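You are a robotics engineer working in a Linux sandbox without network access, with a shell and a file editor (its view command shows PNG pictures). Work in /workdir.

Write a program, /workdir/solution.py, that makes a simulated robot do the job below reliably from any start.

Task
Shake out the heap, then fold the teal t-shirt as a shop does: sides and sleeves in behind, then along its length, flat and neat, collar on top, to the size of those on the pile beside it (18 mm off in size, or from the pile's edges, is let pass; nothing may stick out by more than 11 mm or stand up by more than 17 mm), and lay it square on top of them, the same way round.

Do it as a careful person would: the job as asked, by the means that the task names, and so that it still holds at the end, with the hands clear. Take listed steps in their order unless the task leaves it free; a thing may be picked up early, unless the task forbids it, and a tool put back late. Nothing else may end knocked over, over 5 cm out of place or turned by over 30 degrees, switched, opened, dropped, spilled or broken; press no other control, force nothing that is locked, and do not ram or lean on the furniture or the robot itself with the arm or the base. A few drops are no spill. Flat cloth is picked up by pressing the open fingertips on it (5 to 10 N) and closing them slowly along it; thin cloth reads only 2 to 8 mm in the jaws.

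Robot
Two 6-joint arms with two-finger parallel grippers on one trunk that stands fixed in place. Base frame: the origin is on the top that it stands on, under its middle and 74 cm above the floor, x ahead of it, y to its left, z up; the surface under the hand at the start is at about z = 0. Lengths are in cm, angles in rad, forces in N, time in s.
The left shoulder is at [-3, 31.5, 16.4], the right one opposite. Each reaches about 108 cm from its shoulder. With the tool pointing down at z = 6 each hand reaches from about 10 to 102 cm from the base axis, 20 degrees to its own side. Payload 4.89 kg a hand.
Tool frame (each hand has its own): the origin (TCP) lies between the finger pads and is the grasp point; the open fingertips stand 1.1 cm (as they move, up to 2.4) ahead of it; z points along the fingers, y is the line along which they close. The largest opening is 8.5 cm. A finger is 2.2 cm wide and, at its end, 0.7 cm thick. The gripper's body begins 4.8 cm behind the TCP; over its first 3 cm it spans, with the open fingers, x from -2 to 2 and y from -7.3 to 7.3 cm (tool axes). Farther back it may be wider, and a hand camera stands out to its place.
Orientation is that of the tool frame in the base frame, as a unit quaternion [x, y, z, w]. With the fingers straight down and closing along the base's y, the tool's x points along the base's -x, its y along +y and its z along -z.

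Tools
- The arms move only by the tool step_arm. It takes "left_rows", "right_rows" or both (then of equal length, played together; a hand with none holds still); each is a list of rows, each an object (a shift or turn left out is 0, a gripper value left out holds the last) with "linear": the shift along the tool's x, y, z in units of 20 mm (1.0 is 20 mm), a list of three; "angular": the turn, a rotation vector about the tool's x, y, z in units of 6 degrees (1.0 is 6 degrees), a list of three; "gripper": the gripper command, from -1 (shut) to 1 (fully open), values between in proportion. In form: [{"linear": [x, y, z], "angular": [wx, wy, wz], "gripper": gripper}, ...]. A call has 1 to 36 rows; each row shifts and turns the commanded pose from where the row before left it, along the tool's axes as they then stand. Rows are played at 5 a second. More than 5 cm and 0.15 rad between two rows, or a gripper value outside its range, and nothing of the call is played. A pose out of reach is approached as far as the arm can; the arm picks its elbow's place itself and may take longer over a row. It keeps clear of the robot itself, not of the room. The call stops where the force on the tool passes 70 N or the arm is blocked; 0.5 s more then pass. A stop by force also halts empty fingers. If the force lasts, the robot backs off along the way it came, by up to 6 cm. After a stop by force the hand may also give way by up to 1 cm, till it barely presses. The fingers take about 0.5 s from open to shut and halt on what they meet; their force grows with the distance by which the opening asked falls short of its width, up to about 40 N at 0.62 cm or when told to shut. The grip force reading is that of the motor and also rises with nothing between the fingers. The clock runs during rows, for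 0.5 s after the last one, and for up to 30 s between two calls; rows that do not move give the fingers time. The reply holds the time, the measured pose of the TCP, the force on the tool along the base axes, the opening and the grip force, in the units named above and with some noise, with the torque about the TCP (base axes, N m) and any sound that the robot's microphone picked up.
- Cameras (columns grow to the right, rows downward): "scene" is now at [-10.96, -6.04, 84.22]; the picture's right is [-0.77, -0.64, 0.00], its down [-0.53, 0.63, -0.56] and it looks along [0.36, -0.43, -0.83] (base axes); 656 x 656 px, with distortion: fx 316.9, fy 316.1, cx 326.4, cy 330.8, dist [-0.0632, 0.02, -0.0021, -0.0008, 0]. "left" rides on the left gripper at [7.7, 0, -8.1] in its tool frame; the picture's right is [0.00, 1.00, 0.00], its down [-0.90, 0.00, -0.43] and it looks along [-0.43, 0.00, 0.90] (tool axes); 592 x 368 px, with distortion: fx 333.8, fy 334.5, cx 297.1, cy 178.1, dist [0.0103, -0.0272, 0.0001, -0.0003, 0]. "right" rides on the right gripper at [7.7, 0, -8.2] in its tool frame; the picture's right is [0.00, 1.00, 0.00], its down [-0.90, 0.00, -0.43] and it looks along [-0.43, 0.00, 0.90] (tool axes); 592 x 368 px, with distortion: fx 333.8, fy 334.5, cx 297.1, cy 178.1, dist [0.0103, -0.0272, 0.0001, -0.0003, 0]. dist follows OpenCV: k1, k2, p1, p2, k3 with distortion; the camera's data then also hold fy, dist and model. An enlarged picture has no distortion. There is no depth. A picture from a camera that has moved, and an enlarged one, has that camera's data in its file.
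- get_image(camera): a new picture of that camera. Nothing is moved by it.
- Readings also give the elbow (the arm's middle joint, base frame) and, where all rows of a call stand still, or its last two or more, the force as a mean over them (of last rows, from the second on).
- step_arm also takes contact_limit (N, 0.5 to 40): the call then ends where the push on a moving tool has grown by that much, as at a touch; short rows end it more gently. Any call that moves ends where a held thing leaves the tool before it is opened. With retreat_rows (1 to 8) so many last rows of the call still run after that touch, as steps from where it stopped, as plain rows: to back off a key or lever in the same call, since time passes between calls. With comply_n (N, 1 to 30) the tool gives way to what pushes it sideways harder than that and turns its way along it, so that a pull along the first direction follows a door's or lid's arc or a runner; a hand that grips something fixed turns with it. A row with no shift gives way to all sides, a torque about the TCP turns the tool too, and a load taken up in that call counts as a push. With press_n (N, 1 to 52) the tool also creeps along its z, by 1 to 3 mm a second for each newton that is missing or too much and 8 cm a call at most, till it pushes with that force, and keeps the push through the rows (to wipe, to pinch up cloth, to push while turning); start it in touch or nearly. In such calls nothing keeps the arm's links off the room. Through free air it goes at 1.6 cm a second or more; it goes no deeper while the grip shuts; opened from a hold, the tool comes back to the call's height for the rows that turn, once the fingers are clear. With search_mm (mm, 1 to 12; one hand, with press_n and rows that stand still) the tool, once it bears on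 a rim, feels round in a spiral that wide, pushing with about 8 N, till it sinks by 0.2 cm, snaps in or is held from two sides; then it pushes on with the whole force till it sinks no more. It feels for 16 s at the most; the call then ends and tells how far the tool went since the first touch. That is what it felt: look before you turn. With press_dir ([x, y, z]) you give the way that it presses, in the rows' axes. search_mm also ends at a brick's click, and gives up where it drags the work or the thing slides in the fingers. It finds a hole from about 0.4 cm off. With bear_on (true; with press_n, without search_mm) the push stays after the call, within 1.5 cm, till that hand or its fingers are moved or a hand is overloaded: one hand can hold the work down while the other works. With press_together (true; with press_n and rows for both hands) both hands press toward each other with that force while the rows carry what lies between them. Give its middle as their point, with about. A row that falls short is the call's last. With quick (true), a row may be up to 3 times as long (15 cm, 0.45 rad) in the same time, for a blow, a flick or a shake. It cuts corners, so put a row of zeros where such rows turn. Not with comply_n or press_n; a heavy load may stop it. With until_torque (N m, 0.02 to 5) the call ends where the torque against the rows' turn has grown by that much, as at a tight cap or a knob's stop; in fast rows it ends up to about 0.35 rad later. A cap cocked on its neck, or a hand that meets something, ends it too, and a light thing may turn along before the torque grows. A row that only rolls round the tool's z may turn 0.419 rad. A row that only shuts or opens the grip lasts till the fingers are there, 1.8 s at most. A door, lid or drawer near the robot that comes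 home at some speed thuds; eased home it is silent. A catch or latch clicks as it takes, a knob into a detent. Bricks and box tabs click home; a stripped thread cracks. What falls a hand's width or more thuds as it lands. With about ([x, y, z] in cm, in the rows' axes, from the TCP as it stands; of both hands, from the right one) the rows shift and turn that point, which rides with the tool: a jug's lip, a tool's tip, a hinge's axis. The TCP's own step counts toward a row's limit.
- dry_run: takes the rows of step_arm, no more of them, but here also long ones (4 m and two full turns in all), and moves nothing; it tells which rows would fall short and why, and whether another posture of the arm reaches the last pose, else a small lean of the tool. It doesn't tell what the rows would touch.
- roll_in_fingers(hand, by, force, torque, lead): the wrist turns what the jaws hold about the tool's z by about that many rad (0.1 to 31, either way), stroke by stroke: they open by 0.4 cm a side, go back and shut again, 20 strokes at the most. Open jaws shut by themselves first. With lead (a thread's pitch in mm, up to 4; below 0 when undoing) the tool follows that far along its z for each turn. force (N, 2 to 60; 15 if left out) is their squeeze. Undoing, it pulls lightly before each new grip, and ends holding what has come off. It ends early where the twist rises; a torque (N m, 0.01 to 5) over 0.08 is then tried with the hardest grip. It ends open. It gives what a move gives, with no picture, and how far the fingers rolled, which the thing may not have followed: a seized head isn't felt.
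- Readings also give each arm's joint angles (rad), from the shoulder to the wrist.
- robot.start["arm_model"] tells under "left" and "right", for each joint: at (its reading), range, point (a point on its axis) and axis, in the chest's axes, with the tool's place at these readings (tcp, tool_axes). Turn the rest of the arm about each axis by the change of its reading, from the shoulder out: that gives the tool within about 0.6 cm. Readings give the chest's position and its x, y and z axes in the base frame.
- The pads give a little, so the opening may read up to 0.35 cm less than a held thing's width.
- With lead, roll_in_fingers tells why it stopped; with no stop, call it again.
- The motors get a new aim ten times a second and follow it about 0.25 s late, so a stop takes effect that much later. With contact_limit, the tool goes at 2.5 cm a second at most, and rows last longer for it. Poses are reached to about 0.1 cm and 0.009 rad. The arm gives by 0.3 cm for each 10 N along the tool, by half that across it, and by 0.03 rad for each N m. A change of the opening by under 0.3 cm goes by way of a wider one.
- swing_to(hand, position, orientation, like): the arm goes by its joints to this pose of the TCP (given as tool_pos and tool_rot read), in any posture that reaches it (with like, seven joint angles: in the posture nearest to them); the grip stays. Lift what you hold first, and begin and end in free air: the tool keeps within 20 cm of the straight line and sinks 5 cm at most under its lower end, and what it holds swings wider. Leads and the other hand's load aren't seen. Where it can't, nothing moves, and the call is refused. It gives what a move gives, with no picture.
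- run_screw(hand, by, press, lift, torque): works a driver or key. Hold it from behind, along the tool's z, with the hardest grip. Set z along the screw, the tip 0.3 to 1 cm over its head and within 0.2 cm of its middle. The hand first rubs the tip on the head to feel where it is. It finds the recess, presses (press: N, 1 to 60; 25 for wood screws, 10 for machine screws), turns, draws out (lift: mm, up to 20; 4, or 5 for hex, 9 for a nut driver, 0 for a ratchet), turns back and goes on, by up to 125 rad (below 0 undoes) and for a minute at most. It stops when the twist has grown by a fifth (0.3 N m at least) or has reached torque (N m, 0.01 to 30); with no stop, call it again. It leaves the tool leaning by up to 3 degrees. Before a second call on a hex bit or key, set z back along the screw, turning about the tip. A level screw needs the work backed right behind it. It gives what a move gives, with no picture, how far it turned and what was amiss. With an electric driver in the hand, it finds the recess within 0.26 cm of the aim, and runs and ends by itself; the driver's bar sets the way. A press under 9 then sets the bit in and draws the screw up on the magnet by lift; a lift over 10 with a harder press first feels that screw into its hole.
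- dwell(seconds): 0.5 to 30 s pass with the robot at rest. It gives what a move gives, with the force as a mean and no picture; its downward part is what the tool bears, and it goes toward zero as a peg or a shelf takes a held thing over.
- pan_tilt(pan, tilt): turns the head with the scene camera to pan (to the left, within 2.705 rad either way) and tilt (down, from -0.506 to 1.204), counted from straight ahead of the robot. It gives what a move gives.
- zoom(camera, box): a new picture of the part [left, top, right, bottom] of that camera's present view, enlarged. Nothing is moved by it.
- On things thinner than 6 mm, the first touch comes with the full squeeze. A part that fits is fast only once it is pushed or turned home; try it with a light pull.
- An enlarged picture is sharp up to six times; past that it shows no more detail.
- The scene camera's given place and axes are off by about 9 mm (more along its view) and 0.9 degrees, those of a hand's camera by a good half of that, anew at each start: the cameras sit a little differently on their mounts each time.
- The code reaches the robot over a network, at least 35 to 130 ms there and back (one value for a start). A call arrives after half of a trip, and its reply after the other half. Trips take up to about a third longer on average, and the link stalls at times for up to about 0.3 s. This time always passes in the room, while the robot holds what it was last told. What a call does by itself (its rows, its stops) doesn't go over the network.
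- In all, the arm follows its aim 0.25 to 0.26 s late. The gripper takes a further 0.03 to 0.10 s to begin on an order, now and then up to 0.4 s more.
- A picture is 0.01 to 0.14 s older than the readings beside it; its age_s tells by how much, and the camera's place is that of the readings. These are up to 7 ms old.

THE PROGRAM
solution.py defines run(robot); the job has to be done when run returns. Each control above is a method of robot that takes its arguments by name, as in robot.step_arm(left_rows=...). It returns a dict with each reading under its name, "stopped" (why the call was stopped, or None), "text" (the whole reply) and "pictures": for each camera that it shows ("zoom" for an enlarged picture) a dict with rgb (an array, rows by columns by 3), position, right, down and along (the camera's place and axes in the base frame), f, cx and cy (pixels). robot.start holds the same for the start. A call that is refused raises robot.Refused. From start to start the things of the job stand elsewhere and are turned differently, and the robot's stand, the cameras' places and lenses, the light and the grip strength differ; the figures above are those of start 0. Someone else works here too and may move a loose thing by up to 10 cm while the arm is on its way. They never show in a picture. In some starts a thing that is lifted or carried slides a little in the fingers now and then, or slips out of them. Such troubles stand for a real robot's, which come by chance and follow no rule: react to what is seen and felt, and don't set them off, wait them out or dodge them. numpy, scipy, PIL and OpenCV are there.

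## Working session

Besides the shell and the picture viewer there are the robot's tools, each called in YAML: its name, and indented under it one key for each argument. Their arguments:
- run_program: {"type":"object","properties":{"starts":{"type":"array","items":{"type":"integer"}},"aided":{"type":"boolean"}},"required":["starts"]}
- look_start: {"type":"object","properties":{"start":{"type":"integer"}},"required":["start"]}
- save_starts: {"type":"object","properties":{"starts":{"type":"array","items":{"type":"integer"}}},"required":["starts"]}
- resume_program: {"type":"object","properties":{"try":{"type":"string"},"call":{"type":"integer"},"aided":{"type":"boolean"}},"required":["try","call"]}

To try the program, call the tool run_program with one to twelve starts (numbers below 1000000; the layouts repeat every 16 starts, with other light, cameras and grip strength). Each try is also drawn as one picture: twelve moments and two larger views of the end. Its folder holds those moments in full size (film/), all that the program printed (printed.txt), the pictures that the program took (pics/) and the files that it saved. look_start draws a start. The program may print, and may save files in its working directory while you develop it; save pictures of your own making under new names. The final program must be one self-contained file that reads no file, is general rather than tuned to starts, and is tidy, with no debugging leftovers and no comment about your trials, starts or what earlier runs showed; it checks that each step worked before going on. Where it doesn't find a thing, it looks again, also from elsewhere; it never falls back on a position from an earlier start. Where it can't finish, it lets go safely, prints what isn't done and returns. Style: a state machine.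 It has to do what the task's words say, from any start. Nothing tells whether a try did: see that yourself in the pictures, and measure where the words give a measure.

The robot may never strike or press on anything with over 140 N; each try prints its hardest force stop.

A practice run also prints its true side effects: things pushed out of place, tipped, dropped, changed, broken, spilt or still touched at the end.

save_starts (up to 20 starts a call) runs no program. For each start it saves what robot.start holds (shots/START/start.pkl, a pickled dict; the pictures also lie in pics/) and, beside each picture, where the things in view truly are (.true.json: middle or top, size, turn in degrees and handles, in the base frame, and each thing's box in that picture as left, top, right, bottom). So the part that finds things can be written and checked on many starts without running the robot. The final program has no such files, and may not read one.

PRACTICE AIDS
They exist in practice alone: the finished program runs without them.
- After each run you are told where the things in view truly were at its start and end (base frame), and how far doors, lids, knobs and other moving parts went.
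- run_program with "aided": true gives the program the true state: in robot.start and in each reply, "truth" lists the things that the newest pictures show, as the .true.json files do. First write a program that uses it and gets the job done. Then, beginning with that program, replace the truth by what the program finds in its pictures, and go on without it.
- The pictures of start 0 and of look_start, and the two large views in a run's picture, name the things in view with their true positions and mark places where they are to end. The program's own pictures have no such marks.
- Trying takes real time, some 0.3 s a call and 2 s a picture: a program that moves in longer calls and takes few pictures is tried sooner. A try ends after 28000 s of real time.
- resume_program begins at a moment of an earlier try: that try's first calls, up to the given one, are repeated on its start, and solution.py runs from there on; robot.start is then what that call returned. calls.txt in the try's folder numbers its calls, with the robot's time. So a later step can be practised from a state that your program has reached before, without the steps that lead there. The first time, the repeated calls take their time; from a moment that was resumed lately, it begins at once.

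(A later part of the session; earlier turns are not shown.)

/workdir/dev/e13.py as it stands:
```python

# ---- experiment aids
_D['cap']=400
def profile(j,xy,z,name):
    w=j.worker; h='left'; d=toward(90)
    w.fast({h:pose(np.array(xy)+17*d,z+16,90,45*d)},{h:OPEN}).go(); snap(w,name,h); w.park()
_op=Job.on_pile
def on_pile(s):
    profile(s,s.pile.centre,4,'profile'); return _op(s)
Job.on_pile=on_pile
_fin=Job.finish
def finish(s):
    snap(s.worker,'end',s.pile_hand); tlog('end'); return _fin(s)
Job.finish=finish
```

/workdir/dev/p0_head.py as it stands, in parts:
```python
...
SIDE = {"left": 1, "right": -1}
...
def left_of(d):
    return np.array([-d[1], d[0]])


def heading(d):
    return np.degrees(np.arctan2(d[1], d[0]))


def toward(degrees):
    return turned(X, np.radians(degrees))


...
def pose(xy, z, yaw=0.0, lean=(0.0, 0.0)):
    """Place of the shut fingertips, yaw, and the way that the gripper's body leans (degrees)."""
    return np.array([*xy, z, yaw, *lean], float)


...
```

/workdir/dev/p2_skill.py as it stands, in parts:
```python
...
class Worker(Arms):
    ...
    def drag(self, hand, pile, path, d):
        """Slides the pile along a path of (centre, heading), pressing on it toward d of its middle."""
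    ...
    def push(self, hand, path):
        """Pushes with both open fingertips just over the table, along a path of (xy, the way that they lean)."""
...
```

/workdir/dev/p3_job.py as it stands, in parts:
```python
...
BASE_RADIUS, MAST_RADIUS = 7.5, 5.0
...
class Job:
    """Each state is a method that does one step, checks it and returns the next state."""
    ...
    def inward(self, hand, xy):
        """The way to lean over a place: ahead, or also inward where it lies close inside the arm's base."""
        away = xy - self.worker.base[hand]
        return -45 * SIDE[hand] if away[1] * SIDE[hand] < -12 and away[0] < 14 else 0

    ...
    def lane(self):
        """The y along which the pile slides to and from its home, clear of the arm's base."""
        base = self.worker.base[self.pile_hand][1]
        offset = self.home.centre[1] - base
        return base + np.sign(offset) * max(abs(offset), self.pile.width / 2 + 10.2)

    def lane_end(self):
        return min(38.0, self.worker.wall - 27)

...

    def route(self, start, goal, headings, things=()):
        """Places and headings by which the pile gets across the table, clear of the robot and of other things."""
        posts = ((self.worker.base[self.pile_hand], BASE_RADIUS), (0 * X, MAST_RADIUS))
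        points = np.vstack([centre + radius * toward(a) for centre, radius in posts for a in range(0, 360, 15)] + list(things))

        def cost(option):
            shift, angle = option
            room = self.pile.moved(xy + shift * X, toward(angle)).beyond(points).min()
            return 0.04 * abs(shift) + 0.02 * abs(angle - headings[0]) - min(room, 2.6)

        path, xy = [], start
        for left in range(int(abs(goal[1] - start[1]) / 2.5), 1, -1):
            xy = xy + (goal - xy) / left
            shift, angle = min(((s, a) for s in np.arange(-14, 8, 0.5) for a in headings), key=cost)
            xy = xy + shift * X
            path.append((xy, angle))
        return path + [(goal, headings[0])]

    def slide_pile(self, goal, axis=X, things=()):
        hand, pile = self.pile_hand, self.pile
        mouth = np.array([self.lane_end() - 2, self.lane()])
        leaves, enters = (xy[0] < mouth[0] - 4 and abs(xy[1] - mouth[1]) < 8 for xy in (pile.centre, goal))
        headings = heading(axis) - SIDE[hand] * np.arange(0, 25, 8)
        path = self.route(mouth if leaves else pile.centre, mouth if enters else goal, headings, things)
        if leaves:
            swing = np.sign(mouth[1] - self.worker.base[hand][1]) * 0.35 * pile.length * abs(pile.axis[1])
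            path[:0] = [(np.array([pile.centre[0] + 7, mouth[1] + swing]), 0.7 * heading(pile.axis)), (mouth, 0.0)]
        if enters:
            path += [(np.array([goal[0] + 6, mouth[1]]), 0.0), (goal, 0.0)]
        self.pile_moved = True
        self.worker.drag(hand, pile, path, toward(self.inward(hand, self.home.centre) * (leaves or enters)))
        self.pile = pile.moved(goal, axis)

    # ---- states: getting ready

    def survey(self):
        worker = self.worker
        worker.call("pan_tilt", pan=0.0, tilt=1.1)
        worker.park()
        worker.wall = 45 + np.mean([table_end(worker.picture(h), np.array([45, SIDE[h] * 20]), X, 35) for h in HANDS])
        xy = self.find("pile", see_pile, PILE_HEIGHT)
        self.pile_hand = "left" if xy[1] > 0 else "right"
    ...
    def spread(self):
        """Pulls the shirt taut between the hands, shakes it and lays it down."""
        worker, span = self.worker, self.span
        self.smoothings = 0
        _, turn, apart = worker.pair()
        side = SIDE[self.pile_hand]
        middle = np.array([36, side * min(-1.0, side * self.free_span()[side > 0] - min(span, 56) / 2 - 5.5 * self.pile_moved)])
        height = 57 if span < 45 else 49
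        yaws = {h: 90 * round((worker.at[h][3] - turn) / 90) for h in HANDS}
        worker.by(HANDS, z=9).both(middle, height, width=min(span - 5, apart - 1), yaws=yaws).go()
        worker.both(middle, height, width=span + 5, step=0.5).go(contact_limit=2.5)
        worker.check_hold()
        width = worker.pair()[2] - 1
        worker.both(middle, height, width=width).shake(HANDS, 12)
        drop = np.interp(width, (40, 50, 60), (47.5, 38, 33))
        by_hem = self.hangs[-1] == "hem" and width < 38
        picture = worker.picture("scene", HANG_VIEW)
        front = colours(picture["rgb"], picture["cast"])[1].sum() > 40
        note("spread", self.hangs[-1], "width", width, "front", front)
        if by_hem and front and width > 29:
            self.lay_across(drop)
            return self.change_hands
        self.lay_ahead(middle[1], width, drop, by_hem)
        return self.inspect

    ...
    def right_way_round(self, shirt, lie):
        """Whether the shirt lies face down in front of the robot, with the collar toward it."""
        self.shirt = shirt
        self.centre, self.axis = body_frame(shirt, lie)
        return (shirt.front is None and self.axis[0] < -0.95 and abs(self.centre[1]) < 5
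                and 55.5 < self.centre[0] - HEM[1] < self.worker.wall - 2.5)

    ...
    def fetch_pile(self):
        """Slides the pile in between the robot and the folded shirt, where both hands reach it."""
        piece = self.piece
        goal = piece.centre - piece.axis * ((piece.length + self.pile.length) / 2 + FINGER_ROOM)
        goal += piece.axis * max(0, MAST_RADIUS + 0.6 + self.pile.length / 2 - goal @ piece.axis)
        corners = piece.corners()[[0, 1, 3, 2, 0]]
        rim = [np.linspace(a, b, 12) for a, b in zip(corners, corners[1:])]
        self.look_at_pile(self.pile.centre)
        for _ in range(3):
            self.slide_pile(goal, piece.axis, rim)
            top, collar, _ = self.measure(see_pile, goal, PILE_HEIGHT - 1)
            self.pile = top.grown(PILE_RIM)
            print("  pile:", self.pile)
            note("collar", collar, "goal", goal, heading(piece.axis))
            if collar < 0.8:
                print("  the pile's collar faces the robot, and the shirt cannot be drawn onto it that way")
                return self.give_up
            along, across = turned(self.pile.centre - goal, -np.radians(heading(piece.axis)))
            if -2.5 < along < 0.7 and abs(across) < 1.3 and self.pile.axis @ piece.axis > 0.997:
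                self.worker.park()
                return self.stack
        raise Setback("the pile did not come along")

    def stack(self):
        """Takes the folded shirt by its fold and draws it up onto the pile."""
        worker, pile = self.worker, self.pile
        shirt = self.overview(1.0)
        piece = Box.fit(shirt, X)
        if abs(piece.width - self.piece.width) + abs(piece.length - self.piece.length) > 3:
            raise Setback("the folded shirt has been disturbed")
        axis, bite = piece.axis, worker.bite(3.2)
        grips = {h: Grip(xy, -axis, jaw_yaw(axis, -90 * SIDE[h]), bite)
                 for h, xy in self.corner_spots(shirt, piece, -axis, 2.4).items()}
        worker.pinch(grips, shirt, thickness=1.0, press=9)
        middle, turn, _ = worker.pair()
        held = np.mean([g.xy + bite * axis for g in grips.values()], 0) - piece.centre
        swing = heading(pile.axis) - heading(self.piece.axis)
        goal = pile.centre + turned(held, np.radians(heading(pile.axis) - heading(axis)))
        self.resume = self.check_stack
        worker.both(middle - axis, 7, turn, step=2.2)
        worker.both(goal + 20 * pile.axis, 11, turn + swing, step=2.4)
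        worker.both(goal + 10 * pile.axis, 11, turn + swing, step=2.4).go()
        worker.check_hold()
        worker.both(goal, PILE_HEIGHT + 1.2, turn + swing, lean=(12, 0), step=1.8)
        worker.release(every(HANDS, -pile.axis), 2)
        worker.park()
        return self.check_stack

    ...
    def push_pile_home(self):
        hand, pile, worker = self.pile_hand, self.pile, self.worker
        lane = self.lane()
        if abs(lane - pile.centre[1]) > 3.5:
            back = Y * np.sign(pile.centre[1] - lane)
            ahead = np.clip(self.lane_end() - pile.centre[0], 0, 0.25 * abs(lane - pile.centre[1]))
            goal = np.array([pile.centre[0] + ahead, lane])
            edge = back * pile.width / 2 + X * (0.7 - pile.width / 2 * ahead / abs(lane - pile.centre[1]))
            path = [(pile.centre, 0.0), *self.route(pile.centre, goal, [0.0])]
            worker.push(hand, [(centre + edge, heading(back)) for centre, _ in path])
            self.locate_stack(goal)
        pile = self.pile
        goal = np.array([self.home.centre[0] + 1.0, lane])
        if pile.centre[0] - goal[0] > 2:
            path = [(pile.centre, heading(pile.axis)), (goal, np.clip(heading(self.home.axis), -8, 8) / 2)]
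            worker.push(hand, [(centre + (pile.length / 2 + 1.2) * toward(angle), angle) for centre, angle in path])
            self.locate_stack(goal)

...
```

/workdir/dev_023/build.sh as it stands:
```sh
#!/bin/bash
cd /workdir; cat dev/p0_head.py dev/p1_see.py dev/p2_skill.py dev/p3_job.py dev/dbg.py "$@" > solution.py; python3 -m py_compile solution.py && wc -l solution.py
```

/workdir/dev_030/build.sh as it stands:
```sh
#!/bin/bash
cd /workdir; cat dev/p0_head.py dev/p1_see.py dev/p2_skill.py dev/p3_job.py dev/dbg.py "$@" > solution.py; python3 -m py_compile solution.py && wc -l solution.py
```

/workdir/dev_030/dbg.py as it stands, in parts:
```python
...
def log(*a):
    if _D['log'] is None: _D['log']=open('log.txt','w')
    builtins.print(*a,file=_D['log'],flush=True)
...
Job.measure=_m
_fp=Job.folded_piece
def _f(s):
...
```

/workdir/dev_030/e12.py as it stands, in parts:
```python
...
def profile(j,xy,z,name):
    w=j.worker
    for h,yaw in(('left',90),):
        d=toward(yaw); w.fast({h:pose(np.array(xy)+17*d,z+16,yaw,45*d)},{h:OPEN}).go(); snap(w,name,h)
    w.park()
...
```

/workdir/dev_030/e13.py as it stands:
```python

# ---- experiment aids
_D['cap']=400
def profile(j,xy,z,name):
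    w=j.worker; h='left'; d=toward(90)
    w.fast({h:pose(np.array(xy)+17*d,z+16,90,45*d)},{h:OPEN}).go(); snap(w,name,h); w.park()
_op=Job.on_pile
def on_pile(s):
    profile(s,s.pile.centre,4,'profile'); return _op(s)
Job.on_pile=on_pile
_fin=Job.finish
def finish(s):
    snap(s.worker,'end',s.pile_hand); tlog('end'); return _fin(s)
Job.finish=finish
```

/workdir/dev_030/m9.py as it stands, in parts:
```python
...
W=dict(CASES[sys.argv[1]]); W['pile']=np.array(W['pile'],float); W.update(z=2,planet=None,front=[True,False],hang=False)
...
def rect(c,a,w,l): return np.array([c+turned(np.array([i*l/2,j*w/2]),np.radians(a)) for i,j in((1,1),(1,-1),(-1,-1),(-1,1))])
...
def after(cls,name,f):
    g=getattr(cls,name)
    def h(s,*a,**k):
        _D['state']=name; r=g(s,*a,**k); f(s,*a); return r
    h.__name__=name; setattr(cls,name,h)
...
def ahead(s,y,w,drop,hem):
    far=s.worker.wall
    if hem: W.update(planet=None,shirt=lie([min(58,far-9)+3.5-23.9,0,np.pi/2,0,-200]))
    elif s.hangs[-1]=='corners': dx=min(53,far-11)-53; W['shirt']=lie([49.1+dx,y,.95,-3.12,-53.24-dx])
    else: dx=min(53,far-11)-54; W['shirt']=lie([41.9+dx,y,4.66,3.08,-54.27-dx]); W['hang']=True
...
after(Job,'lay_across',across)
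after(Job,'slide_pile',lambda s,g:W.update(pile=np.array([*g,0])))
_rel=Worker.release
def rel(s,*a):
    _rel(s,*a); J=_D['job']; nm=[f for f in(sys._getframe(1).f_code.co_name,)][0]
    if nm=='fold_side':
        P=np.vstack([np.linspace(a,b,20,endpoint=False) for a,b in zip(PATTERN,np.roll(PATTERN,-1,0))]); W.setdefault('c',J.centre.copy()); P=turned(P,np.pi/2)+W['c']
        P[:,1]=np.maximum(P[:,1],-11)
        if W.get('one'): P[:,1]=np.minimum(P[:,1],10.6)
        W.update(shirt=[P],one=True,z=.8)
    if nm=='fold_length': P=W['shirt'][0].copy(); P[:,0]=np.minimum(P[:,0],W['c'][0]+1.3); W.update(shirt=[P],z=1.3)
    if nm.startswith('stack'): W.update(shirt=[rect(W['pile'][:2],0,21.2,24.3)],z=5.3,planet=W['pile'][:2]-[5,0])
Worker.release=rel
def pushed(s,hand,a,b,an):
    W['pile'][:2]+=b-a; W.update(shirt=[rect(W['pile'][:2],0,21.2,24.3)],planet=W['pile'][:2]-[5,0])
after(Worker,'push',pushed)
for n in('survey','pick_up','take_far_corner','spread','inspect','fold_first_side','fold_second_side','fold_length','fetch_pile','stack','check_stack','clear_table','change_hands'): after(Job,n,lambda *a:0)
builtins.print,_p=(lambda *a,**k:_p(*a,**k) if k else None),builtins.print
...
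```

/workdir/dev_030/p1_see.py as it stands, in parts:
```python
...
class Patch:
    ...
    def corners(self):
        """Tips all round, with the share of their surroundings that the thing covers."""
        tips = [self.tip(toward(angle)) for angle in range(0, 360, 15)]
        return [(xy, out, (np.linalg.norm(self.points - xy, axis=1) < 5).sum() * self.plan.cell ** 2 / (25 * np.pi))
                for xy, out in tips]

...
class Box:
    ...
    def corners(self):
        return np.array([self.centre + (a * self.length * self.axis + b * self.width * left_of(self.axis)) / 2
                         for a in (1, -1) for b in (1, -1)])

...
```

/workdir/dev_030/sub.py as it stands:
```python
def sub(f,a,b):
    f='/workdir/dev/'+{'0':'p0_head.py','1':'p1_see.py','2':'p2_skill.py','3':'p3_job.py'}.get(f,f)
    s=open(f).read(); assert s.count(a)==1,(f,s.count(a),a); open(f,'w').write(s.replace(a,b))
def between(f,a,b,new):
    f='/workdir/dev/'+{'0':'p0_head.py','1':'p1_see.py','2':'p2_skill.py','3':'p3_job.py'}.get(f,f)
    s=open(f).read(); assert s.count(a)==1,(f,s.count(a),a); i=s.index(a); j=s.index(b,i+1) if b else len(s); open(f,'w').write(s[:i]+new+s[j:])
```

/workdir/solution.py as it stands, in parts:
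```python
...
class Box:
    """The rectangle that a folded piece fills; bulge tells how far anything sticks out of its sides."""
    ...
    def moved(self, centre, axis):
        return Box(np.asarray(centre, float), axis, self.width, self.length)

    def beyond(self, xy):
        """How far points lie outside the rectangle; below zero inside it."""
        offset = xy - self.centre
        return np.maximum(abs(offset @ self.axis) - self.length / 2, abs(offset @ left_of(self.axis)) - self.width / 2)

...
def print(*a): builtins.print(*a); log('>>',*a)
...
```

```bash
cd /workdir; cat > /tmp/ed2.py <<'EOF'
import sys; sys.path.insert(0,'dev')
from sub import *
sub('3',' - 5.5 * self.pile_moved)',' - 5.5)')
sub('3','''        if abs(piece.width - self.piece.width) + abs(piece.length - self.piece.length) > 3:''','''        if np.linalg.norm(piece.corners() - self.piece.corners(), axis=1).max() > 4.5:''')
sub('m9.py',"lambda s,g:W.update(pile=np.array([*g,0]))","lambda s,g,a=X,t=():W.update(pile=np.array([*g,heading(a)]))")
sub('m9.py',"P[:,0]=np.minimum(P[:,0],W['c'][0]+1.3); W.update(shirt=[P],z=1.3)","e=P[:,0].max()+1.4; W.update(shirt=[rect(np.array([e-12.2,W['c'][1]]),0,21,24.4)],z=1.0,planet=np.array([e-17,W['c'][1]]))")
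sub('m9.py',"def pushed(s,hand,a,b,an):\n    W['pile'][:2]+=b-a;","def pushed(s,hand,path):\n    log('XX push',[(p[0].round(1).tolist(),round(float(p[1]))) for p in path[::3]]); W['pile'][:2]+=path[-1][0]-path[0][0];")
sub('m9.py',"after(Worker,'push',pushed)","after(Worker,'push',pushed)\nafter(Worker,'drag',lambda s,h,p,path,d:log('XX drag',[(*q[0].round(1).tolist(),round(float(q[1]))) for q in path]))")
sub('m9.py',"min(58,far-9)+3.5-23.9","min(60,far-8)+3.7-23.9")
sub('m9.py',"'fetch_pile',","'check_piece','fetch_pile',")
between('dbg.py','_fp=Job.folded_piece',None,'')
sub('e13.py',"_D['cap']=400","_D['cap']=340")
sub('e13.py',"pose(np.array(xy)+17*d,z+16,90,45*d)","pose(np.array(xy)+17*d,z+16,yaw,45*d)")
sub('e13.py',"w=j.worker; h='left'; d=toward(90)","w=j.worker; h='left'; yaw=35; d=toward(yaw)")
EOF
python3 /tmp/ed2.py; dev/build.sh dev/e13.py; for c in a b; do python3 dev/m9.py $c 2>&1 | grep 'XX\|setback\|one\|Error\|line' | cut -c1-700; echo; done
```

```text
1585 solution.py
>>   first fold 0.4 from its line, slope 0.000, bulge 0.0
XX drag [(24.6, -64.3, 6), (36.0, -63.2, 0), (35.6, -60.6, 0), (35.1, -58.1, 0), (34.7, -55.6, 0), (34.2, -53.0, 0), (33.8, -50.5, 0), (33.4, -48.0, 0), (32.9, -45.5, 0), (32.5, -42.9, 0), (32.0, -40.4, 0), (31.6, -37.9, 0), (31.1, -35.4, 0), (30.7, -32.8, 0), (30.3, -30.3, 0), (29.8, -27.8, 0), (29.4, -25.3, 0), (25.4, -22.7, 0), (25.4, -20.2, 0), (25.3, -17.7, 0), (25.3, -15.2, 0), (25.2, -12.6, 0), (25.2, -10.1, 0), (25.1, -7.6, 0), (25.1, -5.0, 0), (25.0, -2.5, 0), (25.0, 0.0, 0)]
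XX push [([23.4, 10.9], 90), ([24.9, 3.3], 90), ([26.5, -4.3], 90), ([28.1, -11.8], 90), ([29.7, -19.4], 90), ([31.2, -27.0], 90), ([32.8, -34.5], 90), ([34.4, -42.1], 90), ([35.9, -49.7], 90)]
XX push [([51.5, -63.0], 0)]
>> Done: the folded shirt lies square on the pile.

XX survey right side -8.6 [ 44. -49.  39.]
XX drag [(5.3, -20.1, 3), (33.0, -20.9, 0), (34.2, -23.7, 0), (35.3, -26.5, 0), (36.5, -29.3, 0), (37.7, -32.1, 0), (38.8, -34.9, 0), (40.0, -37.7, 0)]
XX lay_ahead left rad -0.1 [16. 27. 39.]
XX lay_ahead left rad -0.0 [16. 27. 40.]
XX spread right side -0.2 [ 20. -10.  19.]
>>   first fold 0.5 from its line, slope -0.000, bulge 0.0
XX fold_length right side -0.3 [12. -9.  6.]
XX drag right side -2.1 [ 47. -38.   8.]
XX drag right side -2.1 [ 47. -38.   5.]
XX drag right side -2.1 [ 47. -38.   5.]
XX drag right side -2.0 [ 47. -38.   5.]
XX drag [(38.6, -35.2, 0), (37.2, -32.7, 0), (35.8, -30.2, 0), (34.4, -27.6, 0), (33.0, -25.1, 0), (23.7, -22.6, 24), (19.7, -20.1, 0), (19.6, -17.6, 0), (19.5, -15.0, 0), (20.0, -12.5, 0), (19.8, -10.0, 0), (19.6, -7.5, 0), (20.0, -5.0, 0), (20.1, -2.5, 0), (19.1, 0.1, 0)]
XX push [([17.1, 11.0], 90), ([19.4, 3.1], 90), ([21.2, -4.7], 90)]
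XX push [([37.9, -20.8], 0)]
>> Done: the folded shirt lies square on the pile.
```

```bash
cd /workdir; python3 - <<'EOF'
import sys; sys.path.insert(0,'dev')
from sub import *
sub('3',' * (leaves or enters)','')
EOF
dev/build.sh dev/e13.py; cat > /tmp/rt.py <<'EOF'
import sys,os; sys.path.insert(0,'/workdir'); os.chdir('/tmp')
from solution import *
from types import SimpleNamespace as NS
import builtins
def test(xf,yp,hd,start,heads):
    j=Job.__new__(Job); j.pile_hand='right'; j.worker=NS(base={'right':np.array([6.,-42])}); j.pile=Box(start,X,21.5,24.4)
    ax=toward(hd); piece=Box(np.array([xf,yp])+12.2*ax,ax,21,24.4)
    goal=piece.centre-ax*(24.4+3.3); goal+=ax*max(0,5.6+12.2-goal@ax)
    c=piece.corners()[[0,1,3,2,0]]; rim=[np.linspace(a,b,12) for a,b in zip(c,c[1:])]
    path=[(start,0)]+j.route(start,goal,hd+np.array(heads),rim)
    B=np.array([[6,-42]+7.5*toward(a) for a in range(0,360,5)]); M=np.array([5*toward(a) for a in range(0,360,5)]); R=np.vstack(rim); w=[9,9,9]
    for (a,p),(b,q) in zip(path,path[1:]):
        for s in np.linspace(0,1,8):
            bx=j.pile.moved(a+(b-a)*s,toward(p+(q-p)*s)); w=np.minimum(w,[bx.beyond(P).min() for P in(B,M,R)])
    return w
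for heads in([0],[0,8,16,24]):
  for xf in(33,35,40):
    for yp in(-4,-1,2):
        builtins.print(len(heads),xf,yp,*[test(xf,yp,hd,np.array([40.,-38]) if xf<36 else np.array([36.,-63]),heads).round(1) for hd in(-8,0,8)])
EOF
python3 /tmp/rt.py
```

```text
1585 solution.py
1 33 -4 [1.  0.6 0.2] [ 1.3  0.6 -1.9] [  8.5   0.6 -10.2]
1 33 -1 [2.5 0.6 1.5] [1.4 0.6 0.3] [ 1.5  0.6 -0.8]
1 33 2 [5.1 0.6 1.3] [2.6 0.6 1.6] [2.3 0.6 0.3]
1 35 -4 [1.  2.5 0.3] [0.2 2.3 0. ] [ 1.2  1.4 -0.8]
1 35 -1 [2.7 2.1 2. ] [1.7 2.3 0.4] [ 1.8  1.8 -0.8]
1 35 2 [5.2 1.7 2.3] [2.9 2.3 1.6] [2.8 2.2 0.4]
1 40 -4 [1.3 7.5 1.6] [1.9 7.3 0.7] [4.  6.4 2.8]
1 40 -1 [2.8 7.1 2.2] [3.1 7.3 0.9] [4.7 6.8 2.7]
1 40 2 [3.  6.6 2.4] [3.9 7.3 2. ] [5.  7.2 2.7]
4 33 -4 [1.  0.2 0.2] [ 0.8  0.6 -1.4] [ 1.6 -0.3 -1.9]
4 33 -1 [2.5 0.3 1.5] [ 1.2  0.6 -1. ] [ 2.1  0.1 -1.3]
4 33 2 [4.  0.2 1.1] [2.6 0.6 1.6] [ 2.3 -0.   0.3]
4 35 -4 [1.  2.5 0.3] [ 1.4  2.3 -1.3] [ 2.5  1.4 -1.8]
4 35 -1 [2.7 2.1 2. ] [ 1.8  2.3 -1.1] [ 2.7  1.8 -1.3]
4 35 2 [5.2 1.7 2.3] [2.9 2.3 1.6] [2.8 2.2 0.4]
4 40 -4 [1.7 7.5 0. ] [2.5 7.3 1.7] [4.  6.4 2.8]
4 40 -1 [2.8 7.1 2.2] [2.8 7.3 1.6] [4.7 6.8 2.7]
4 40 2 [3.  6.6 2.4] [3.9 7.3 2. ] [5.  7.2 2.7]
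```

```bash
cd /workdir; cat > /tmp/ed3.py <<'EOF'
import sys; sys.path.insert(0,'dev')
from sub import *
between('3','    def route(self, start, goal, headings','    # ---- states: getting ready','''    def in_front(self, xy):
        return abs(xy[1]) < 12

    def gate(self):
        """Places by which the pile gets between the arm's base and the corner of the folded shirt."""
        piece, pile, hand = self.piece, self.pile, self.pile_hand
        out = SIDE[hand] * left_of(piece.axis)
        touching = piece.centre + (out * (piece.width + pile.width) - piece.axis * (piece.length + pile.length)) / 2
        room = np.linalg.norm(pile.moved(touching, piece.axis).corners() - self.worker.base[hand], axis=1).min() - BASE_RADIUS
        middle = touching + (out - piece.axis) * np.clip(0.4 * room, 1.0, 2.5)
        return [(xy, heading(piece.axis)) for xy in (middle + 10 * piece.axis + 1.5 * out, middle)]

    def slide_pile(self, goal, axis=X):
        hand, pile = self.pile_hand, self.pile
        mouth = np.array([self.lane_end() - 2, self.lane()])
        leaves, enters = (xy[0] < mouth[0] - 4 and abs(xy[1] - mouth[1]) < 8 for xy in (pile.centre, goal))
        path = []
        if leaves:
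            swing = np.sign(mouth[1] - self.worker.base[hand][1]) * 0.35 * pile.length * abs(pile.axis[1])
            path += [(np.array([pile.centre[0] + 7, mouth[1] + swing]), 0.7 * heading(pile.axis)), (mouth, 0.0)]
        if self.in_front(goal) != self.in_front(pile.centre):
            path += self.gate()[::1 if self.in_front(goal) else -1]
        if enters:
            path += [(mouth, 0.0), (np.array([goal[0] + 6, mouth[1]]), 0.0)]
        self.pile_moved = True
        self.worker.drag(hand, pile, path + [(goal, heading(axis))], toward(self.inward(hand, self.home.centre)))
        self.pile = pile.moved(goal, axis)

''')
sub('3','''        corners = piece.corners()[[0, 1, 3, 2, 0]]
        rim = [np.linspace(a, b, 12) for a, b in zip(corners, corners[1:])]
''','')
sub('3','self.slide_pile(goal, piece.axis, rim)','self.slide_pile(goal, piece.axis)')
sub('3','''            path = [(pile.centre, 0.0), *self.route(pile.centre, goal, [0.0])]
            worker.push(hand, [(centre + edge, heading(back)) for centre, _ in path])''','''            path = np.linspace(pile.centre, goal, 20)
            passing = np.clip(abs(path[:, 1] - worker.base[hand][1]) - pile.width / 2 - 3, 0, None)
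            path[:, 0] = np.maximum(path[:, 0], worker.base[hand][0] + BASE_RADIUS + 3.5 + pile.length / 2 - 0.7 * passing)
            worker.push(hand, [(centre + edge, heading(back)) for centre in path])''')
sub('3','''        return (shirt.front is None and self.axis[0] < -0.95 and abs(self.centre[1]) < 5
                and 55.5 <''','''        from_base = np.linalg.norm(self.centre - self.worker.base[self.pile_hand])
        return (shirt.front is None and self.axis[0] < -0.95 and abs(self.centre[1]) < 5.5 and from_base > 49.5
                and 55.5 <''')
sub('3','side * min(-1.0, side','side * min(-1.5, side')
sub('m9.py',"lambda s,g,a=X,t=():","lambda s,g,a=X:")
EOF
python3 /tmp/ed3.py; dev/build.sh dev/e13.py; python3 - <<'EOF'
s=open('/tmp/rt.py').read()
s=s.replace("path=[(start,0)]+j.route(start,goal,hd+np.array(heads),rim)","j.piece=piece; path=[(start,0)]+j.gate()+[(goal,hd)]").replace("for heads in([0],[0,8,16,24])","for heads in([0],)").replace("len(heads),xf,yp","xf,yp,round(np.hypot(xf-.8-6,yp+42),1)").replace("for yp in(-4,-1,2)","for yp in(-4,-2,0,2)")
open('/tmp/rt.py','w').write(s)
EOF
python3 /tmp/rt.py
```

```text
1581 solution.py
33 -4 46.2 [0.2 0.6 1. ] [-1.6  0.6  1. ] [-0.7  0.6  1. ]
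33 -2 47.8 [1.2 0.6 1.7] [-0.2  0.6  1. ] [0.  0.6 1. ]
33 0 49.5 [1.9 0.6 2.5] [1.4 0.6 1.1] [0.8 0.6 1. ]
33 2 51.2 [2.8 0.5 2.4] [2.3 0.6 1.9] [1.3 0.6 1.6]
35 -4 47.3 [0.7 2.5 1. ] [-0.7  2.3  1. ] [1.1 1.4 1. ]
35 -2 48.9 [1.8 2.2 1.7] [0.4 2.3 1. ] [1.3 1.7 1.2]
35 0 50.6 [2.6 2.  2.5] [1.4 2.3 1.4] [1.6 2.  1.6]
35 2 52.3 [3.6 1.7 2.5] [2.4 2.3 2.1] [1.9 2.2 2.2]
40 -4 50.5 [1.6 7.5 1.4] [1.3 7.3 1.5] [4.4 6.4 2.5]
40 -2 52.0 [2.5 7.2 2.2] [1.7 7.3 2. ] [4.7 6.6 2.5]
40 0 53.5 [3.8 6.9 2.5] [2.2 7.3 2.5] [5.1 6.9 2.5]
40 2 55.1 [5.  6.6 2.5] [3.4 7.3 2.5] [5.4 7.2 2.5]
```

```bash
cd /workdir; for c in a b c; do python3 dev/m9.py $c 2>&1 | grep 'XX\|setback\|one\|Error\|line' | cut -c1-300; echo; done
```

```text
>>   first fold 0.4 from its line, slope 0.000, bulge 0.0
XX drag [(24.6, -64.3, 6), (36.0, -63.1, 0), (35.8, -25.4, 0), (25.8, -23.9, 0), (25.0, 0.0, 0)]
XX push [([23.4, 10.9], 90), ([25.4, 0.9], 90), ([27.5, -9.0], 90), ([29.6, -19.0], 90), ([31.6, -29.0], 90), ([33.7, -38.9], 90), ([35.8, -48.9], 90)]
XX push [([51.5, -63.0], 0)]
>> Done: the folded shirt lies square on the pile.

XX survey right side -8.6 [ 44. -49.  39.]
XX drag [(5.3, -20.1, 3), (33.0, -20.9, 0), (40.0, -37.7, 0)]
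XX lay_ahead left rad -0.1 [16. 27. 39.]
XX lay_ahead left rad -0.0 [16. 27. 40.]
XX spread right side -0.1 [ 20. -10.  19.]
>>   first fold 0.5 from its line, slope -0.000, bulge 0.0
XX fold_length right side -0.3 [12. -9.  6.]
XX drag [(31.1, -24.1, 0), (21.1, -22.6, 0), (19.1, 0.1, 0)]
XX push [([17.1, 11.0], 90), ([17.9, 7.7], 90), ([18.7, 4.4], 90), ([19.6, 1.1], 90), ([20.4, -2.2], 90), ([21.2, -5.5], 90), ([22.0, -8.8], 90)]
XX push [([37.8, -20.8], 0)]
>> Done: the folded shirt lies square on the pile.

>>   first fold 0.4 from its line, slope -0.004, bulge 0.0
XX drag [(18.0, -78.5, -12), (36.0, -76.0, 0), (34.2, -24.9, 0), (24.2, -23.4, 0), (22.8, -0.0, 0)]
XX push [([21.3, 10.8], 90), ([23.7, -1.2], 90), ([26.1, -13.2], 90), ([28.5, -25.1], 90), ([30.9, -37.1], 90), ([33.3, -49.1], 90), ([35.7, -61.1], 90)]
XX push [([51.5, -76.0], 0)]
>> Done: the folded shirt lies square on the pile.
```

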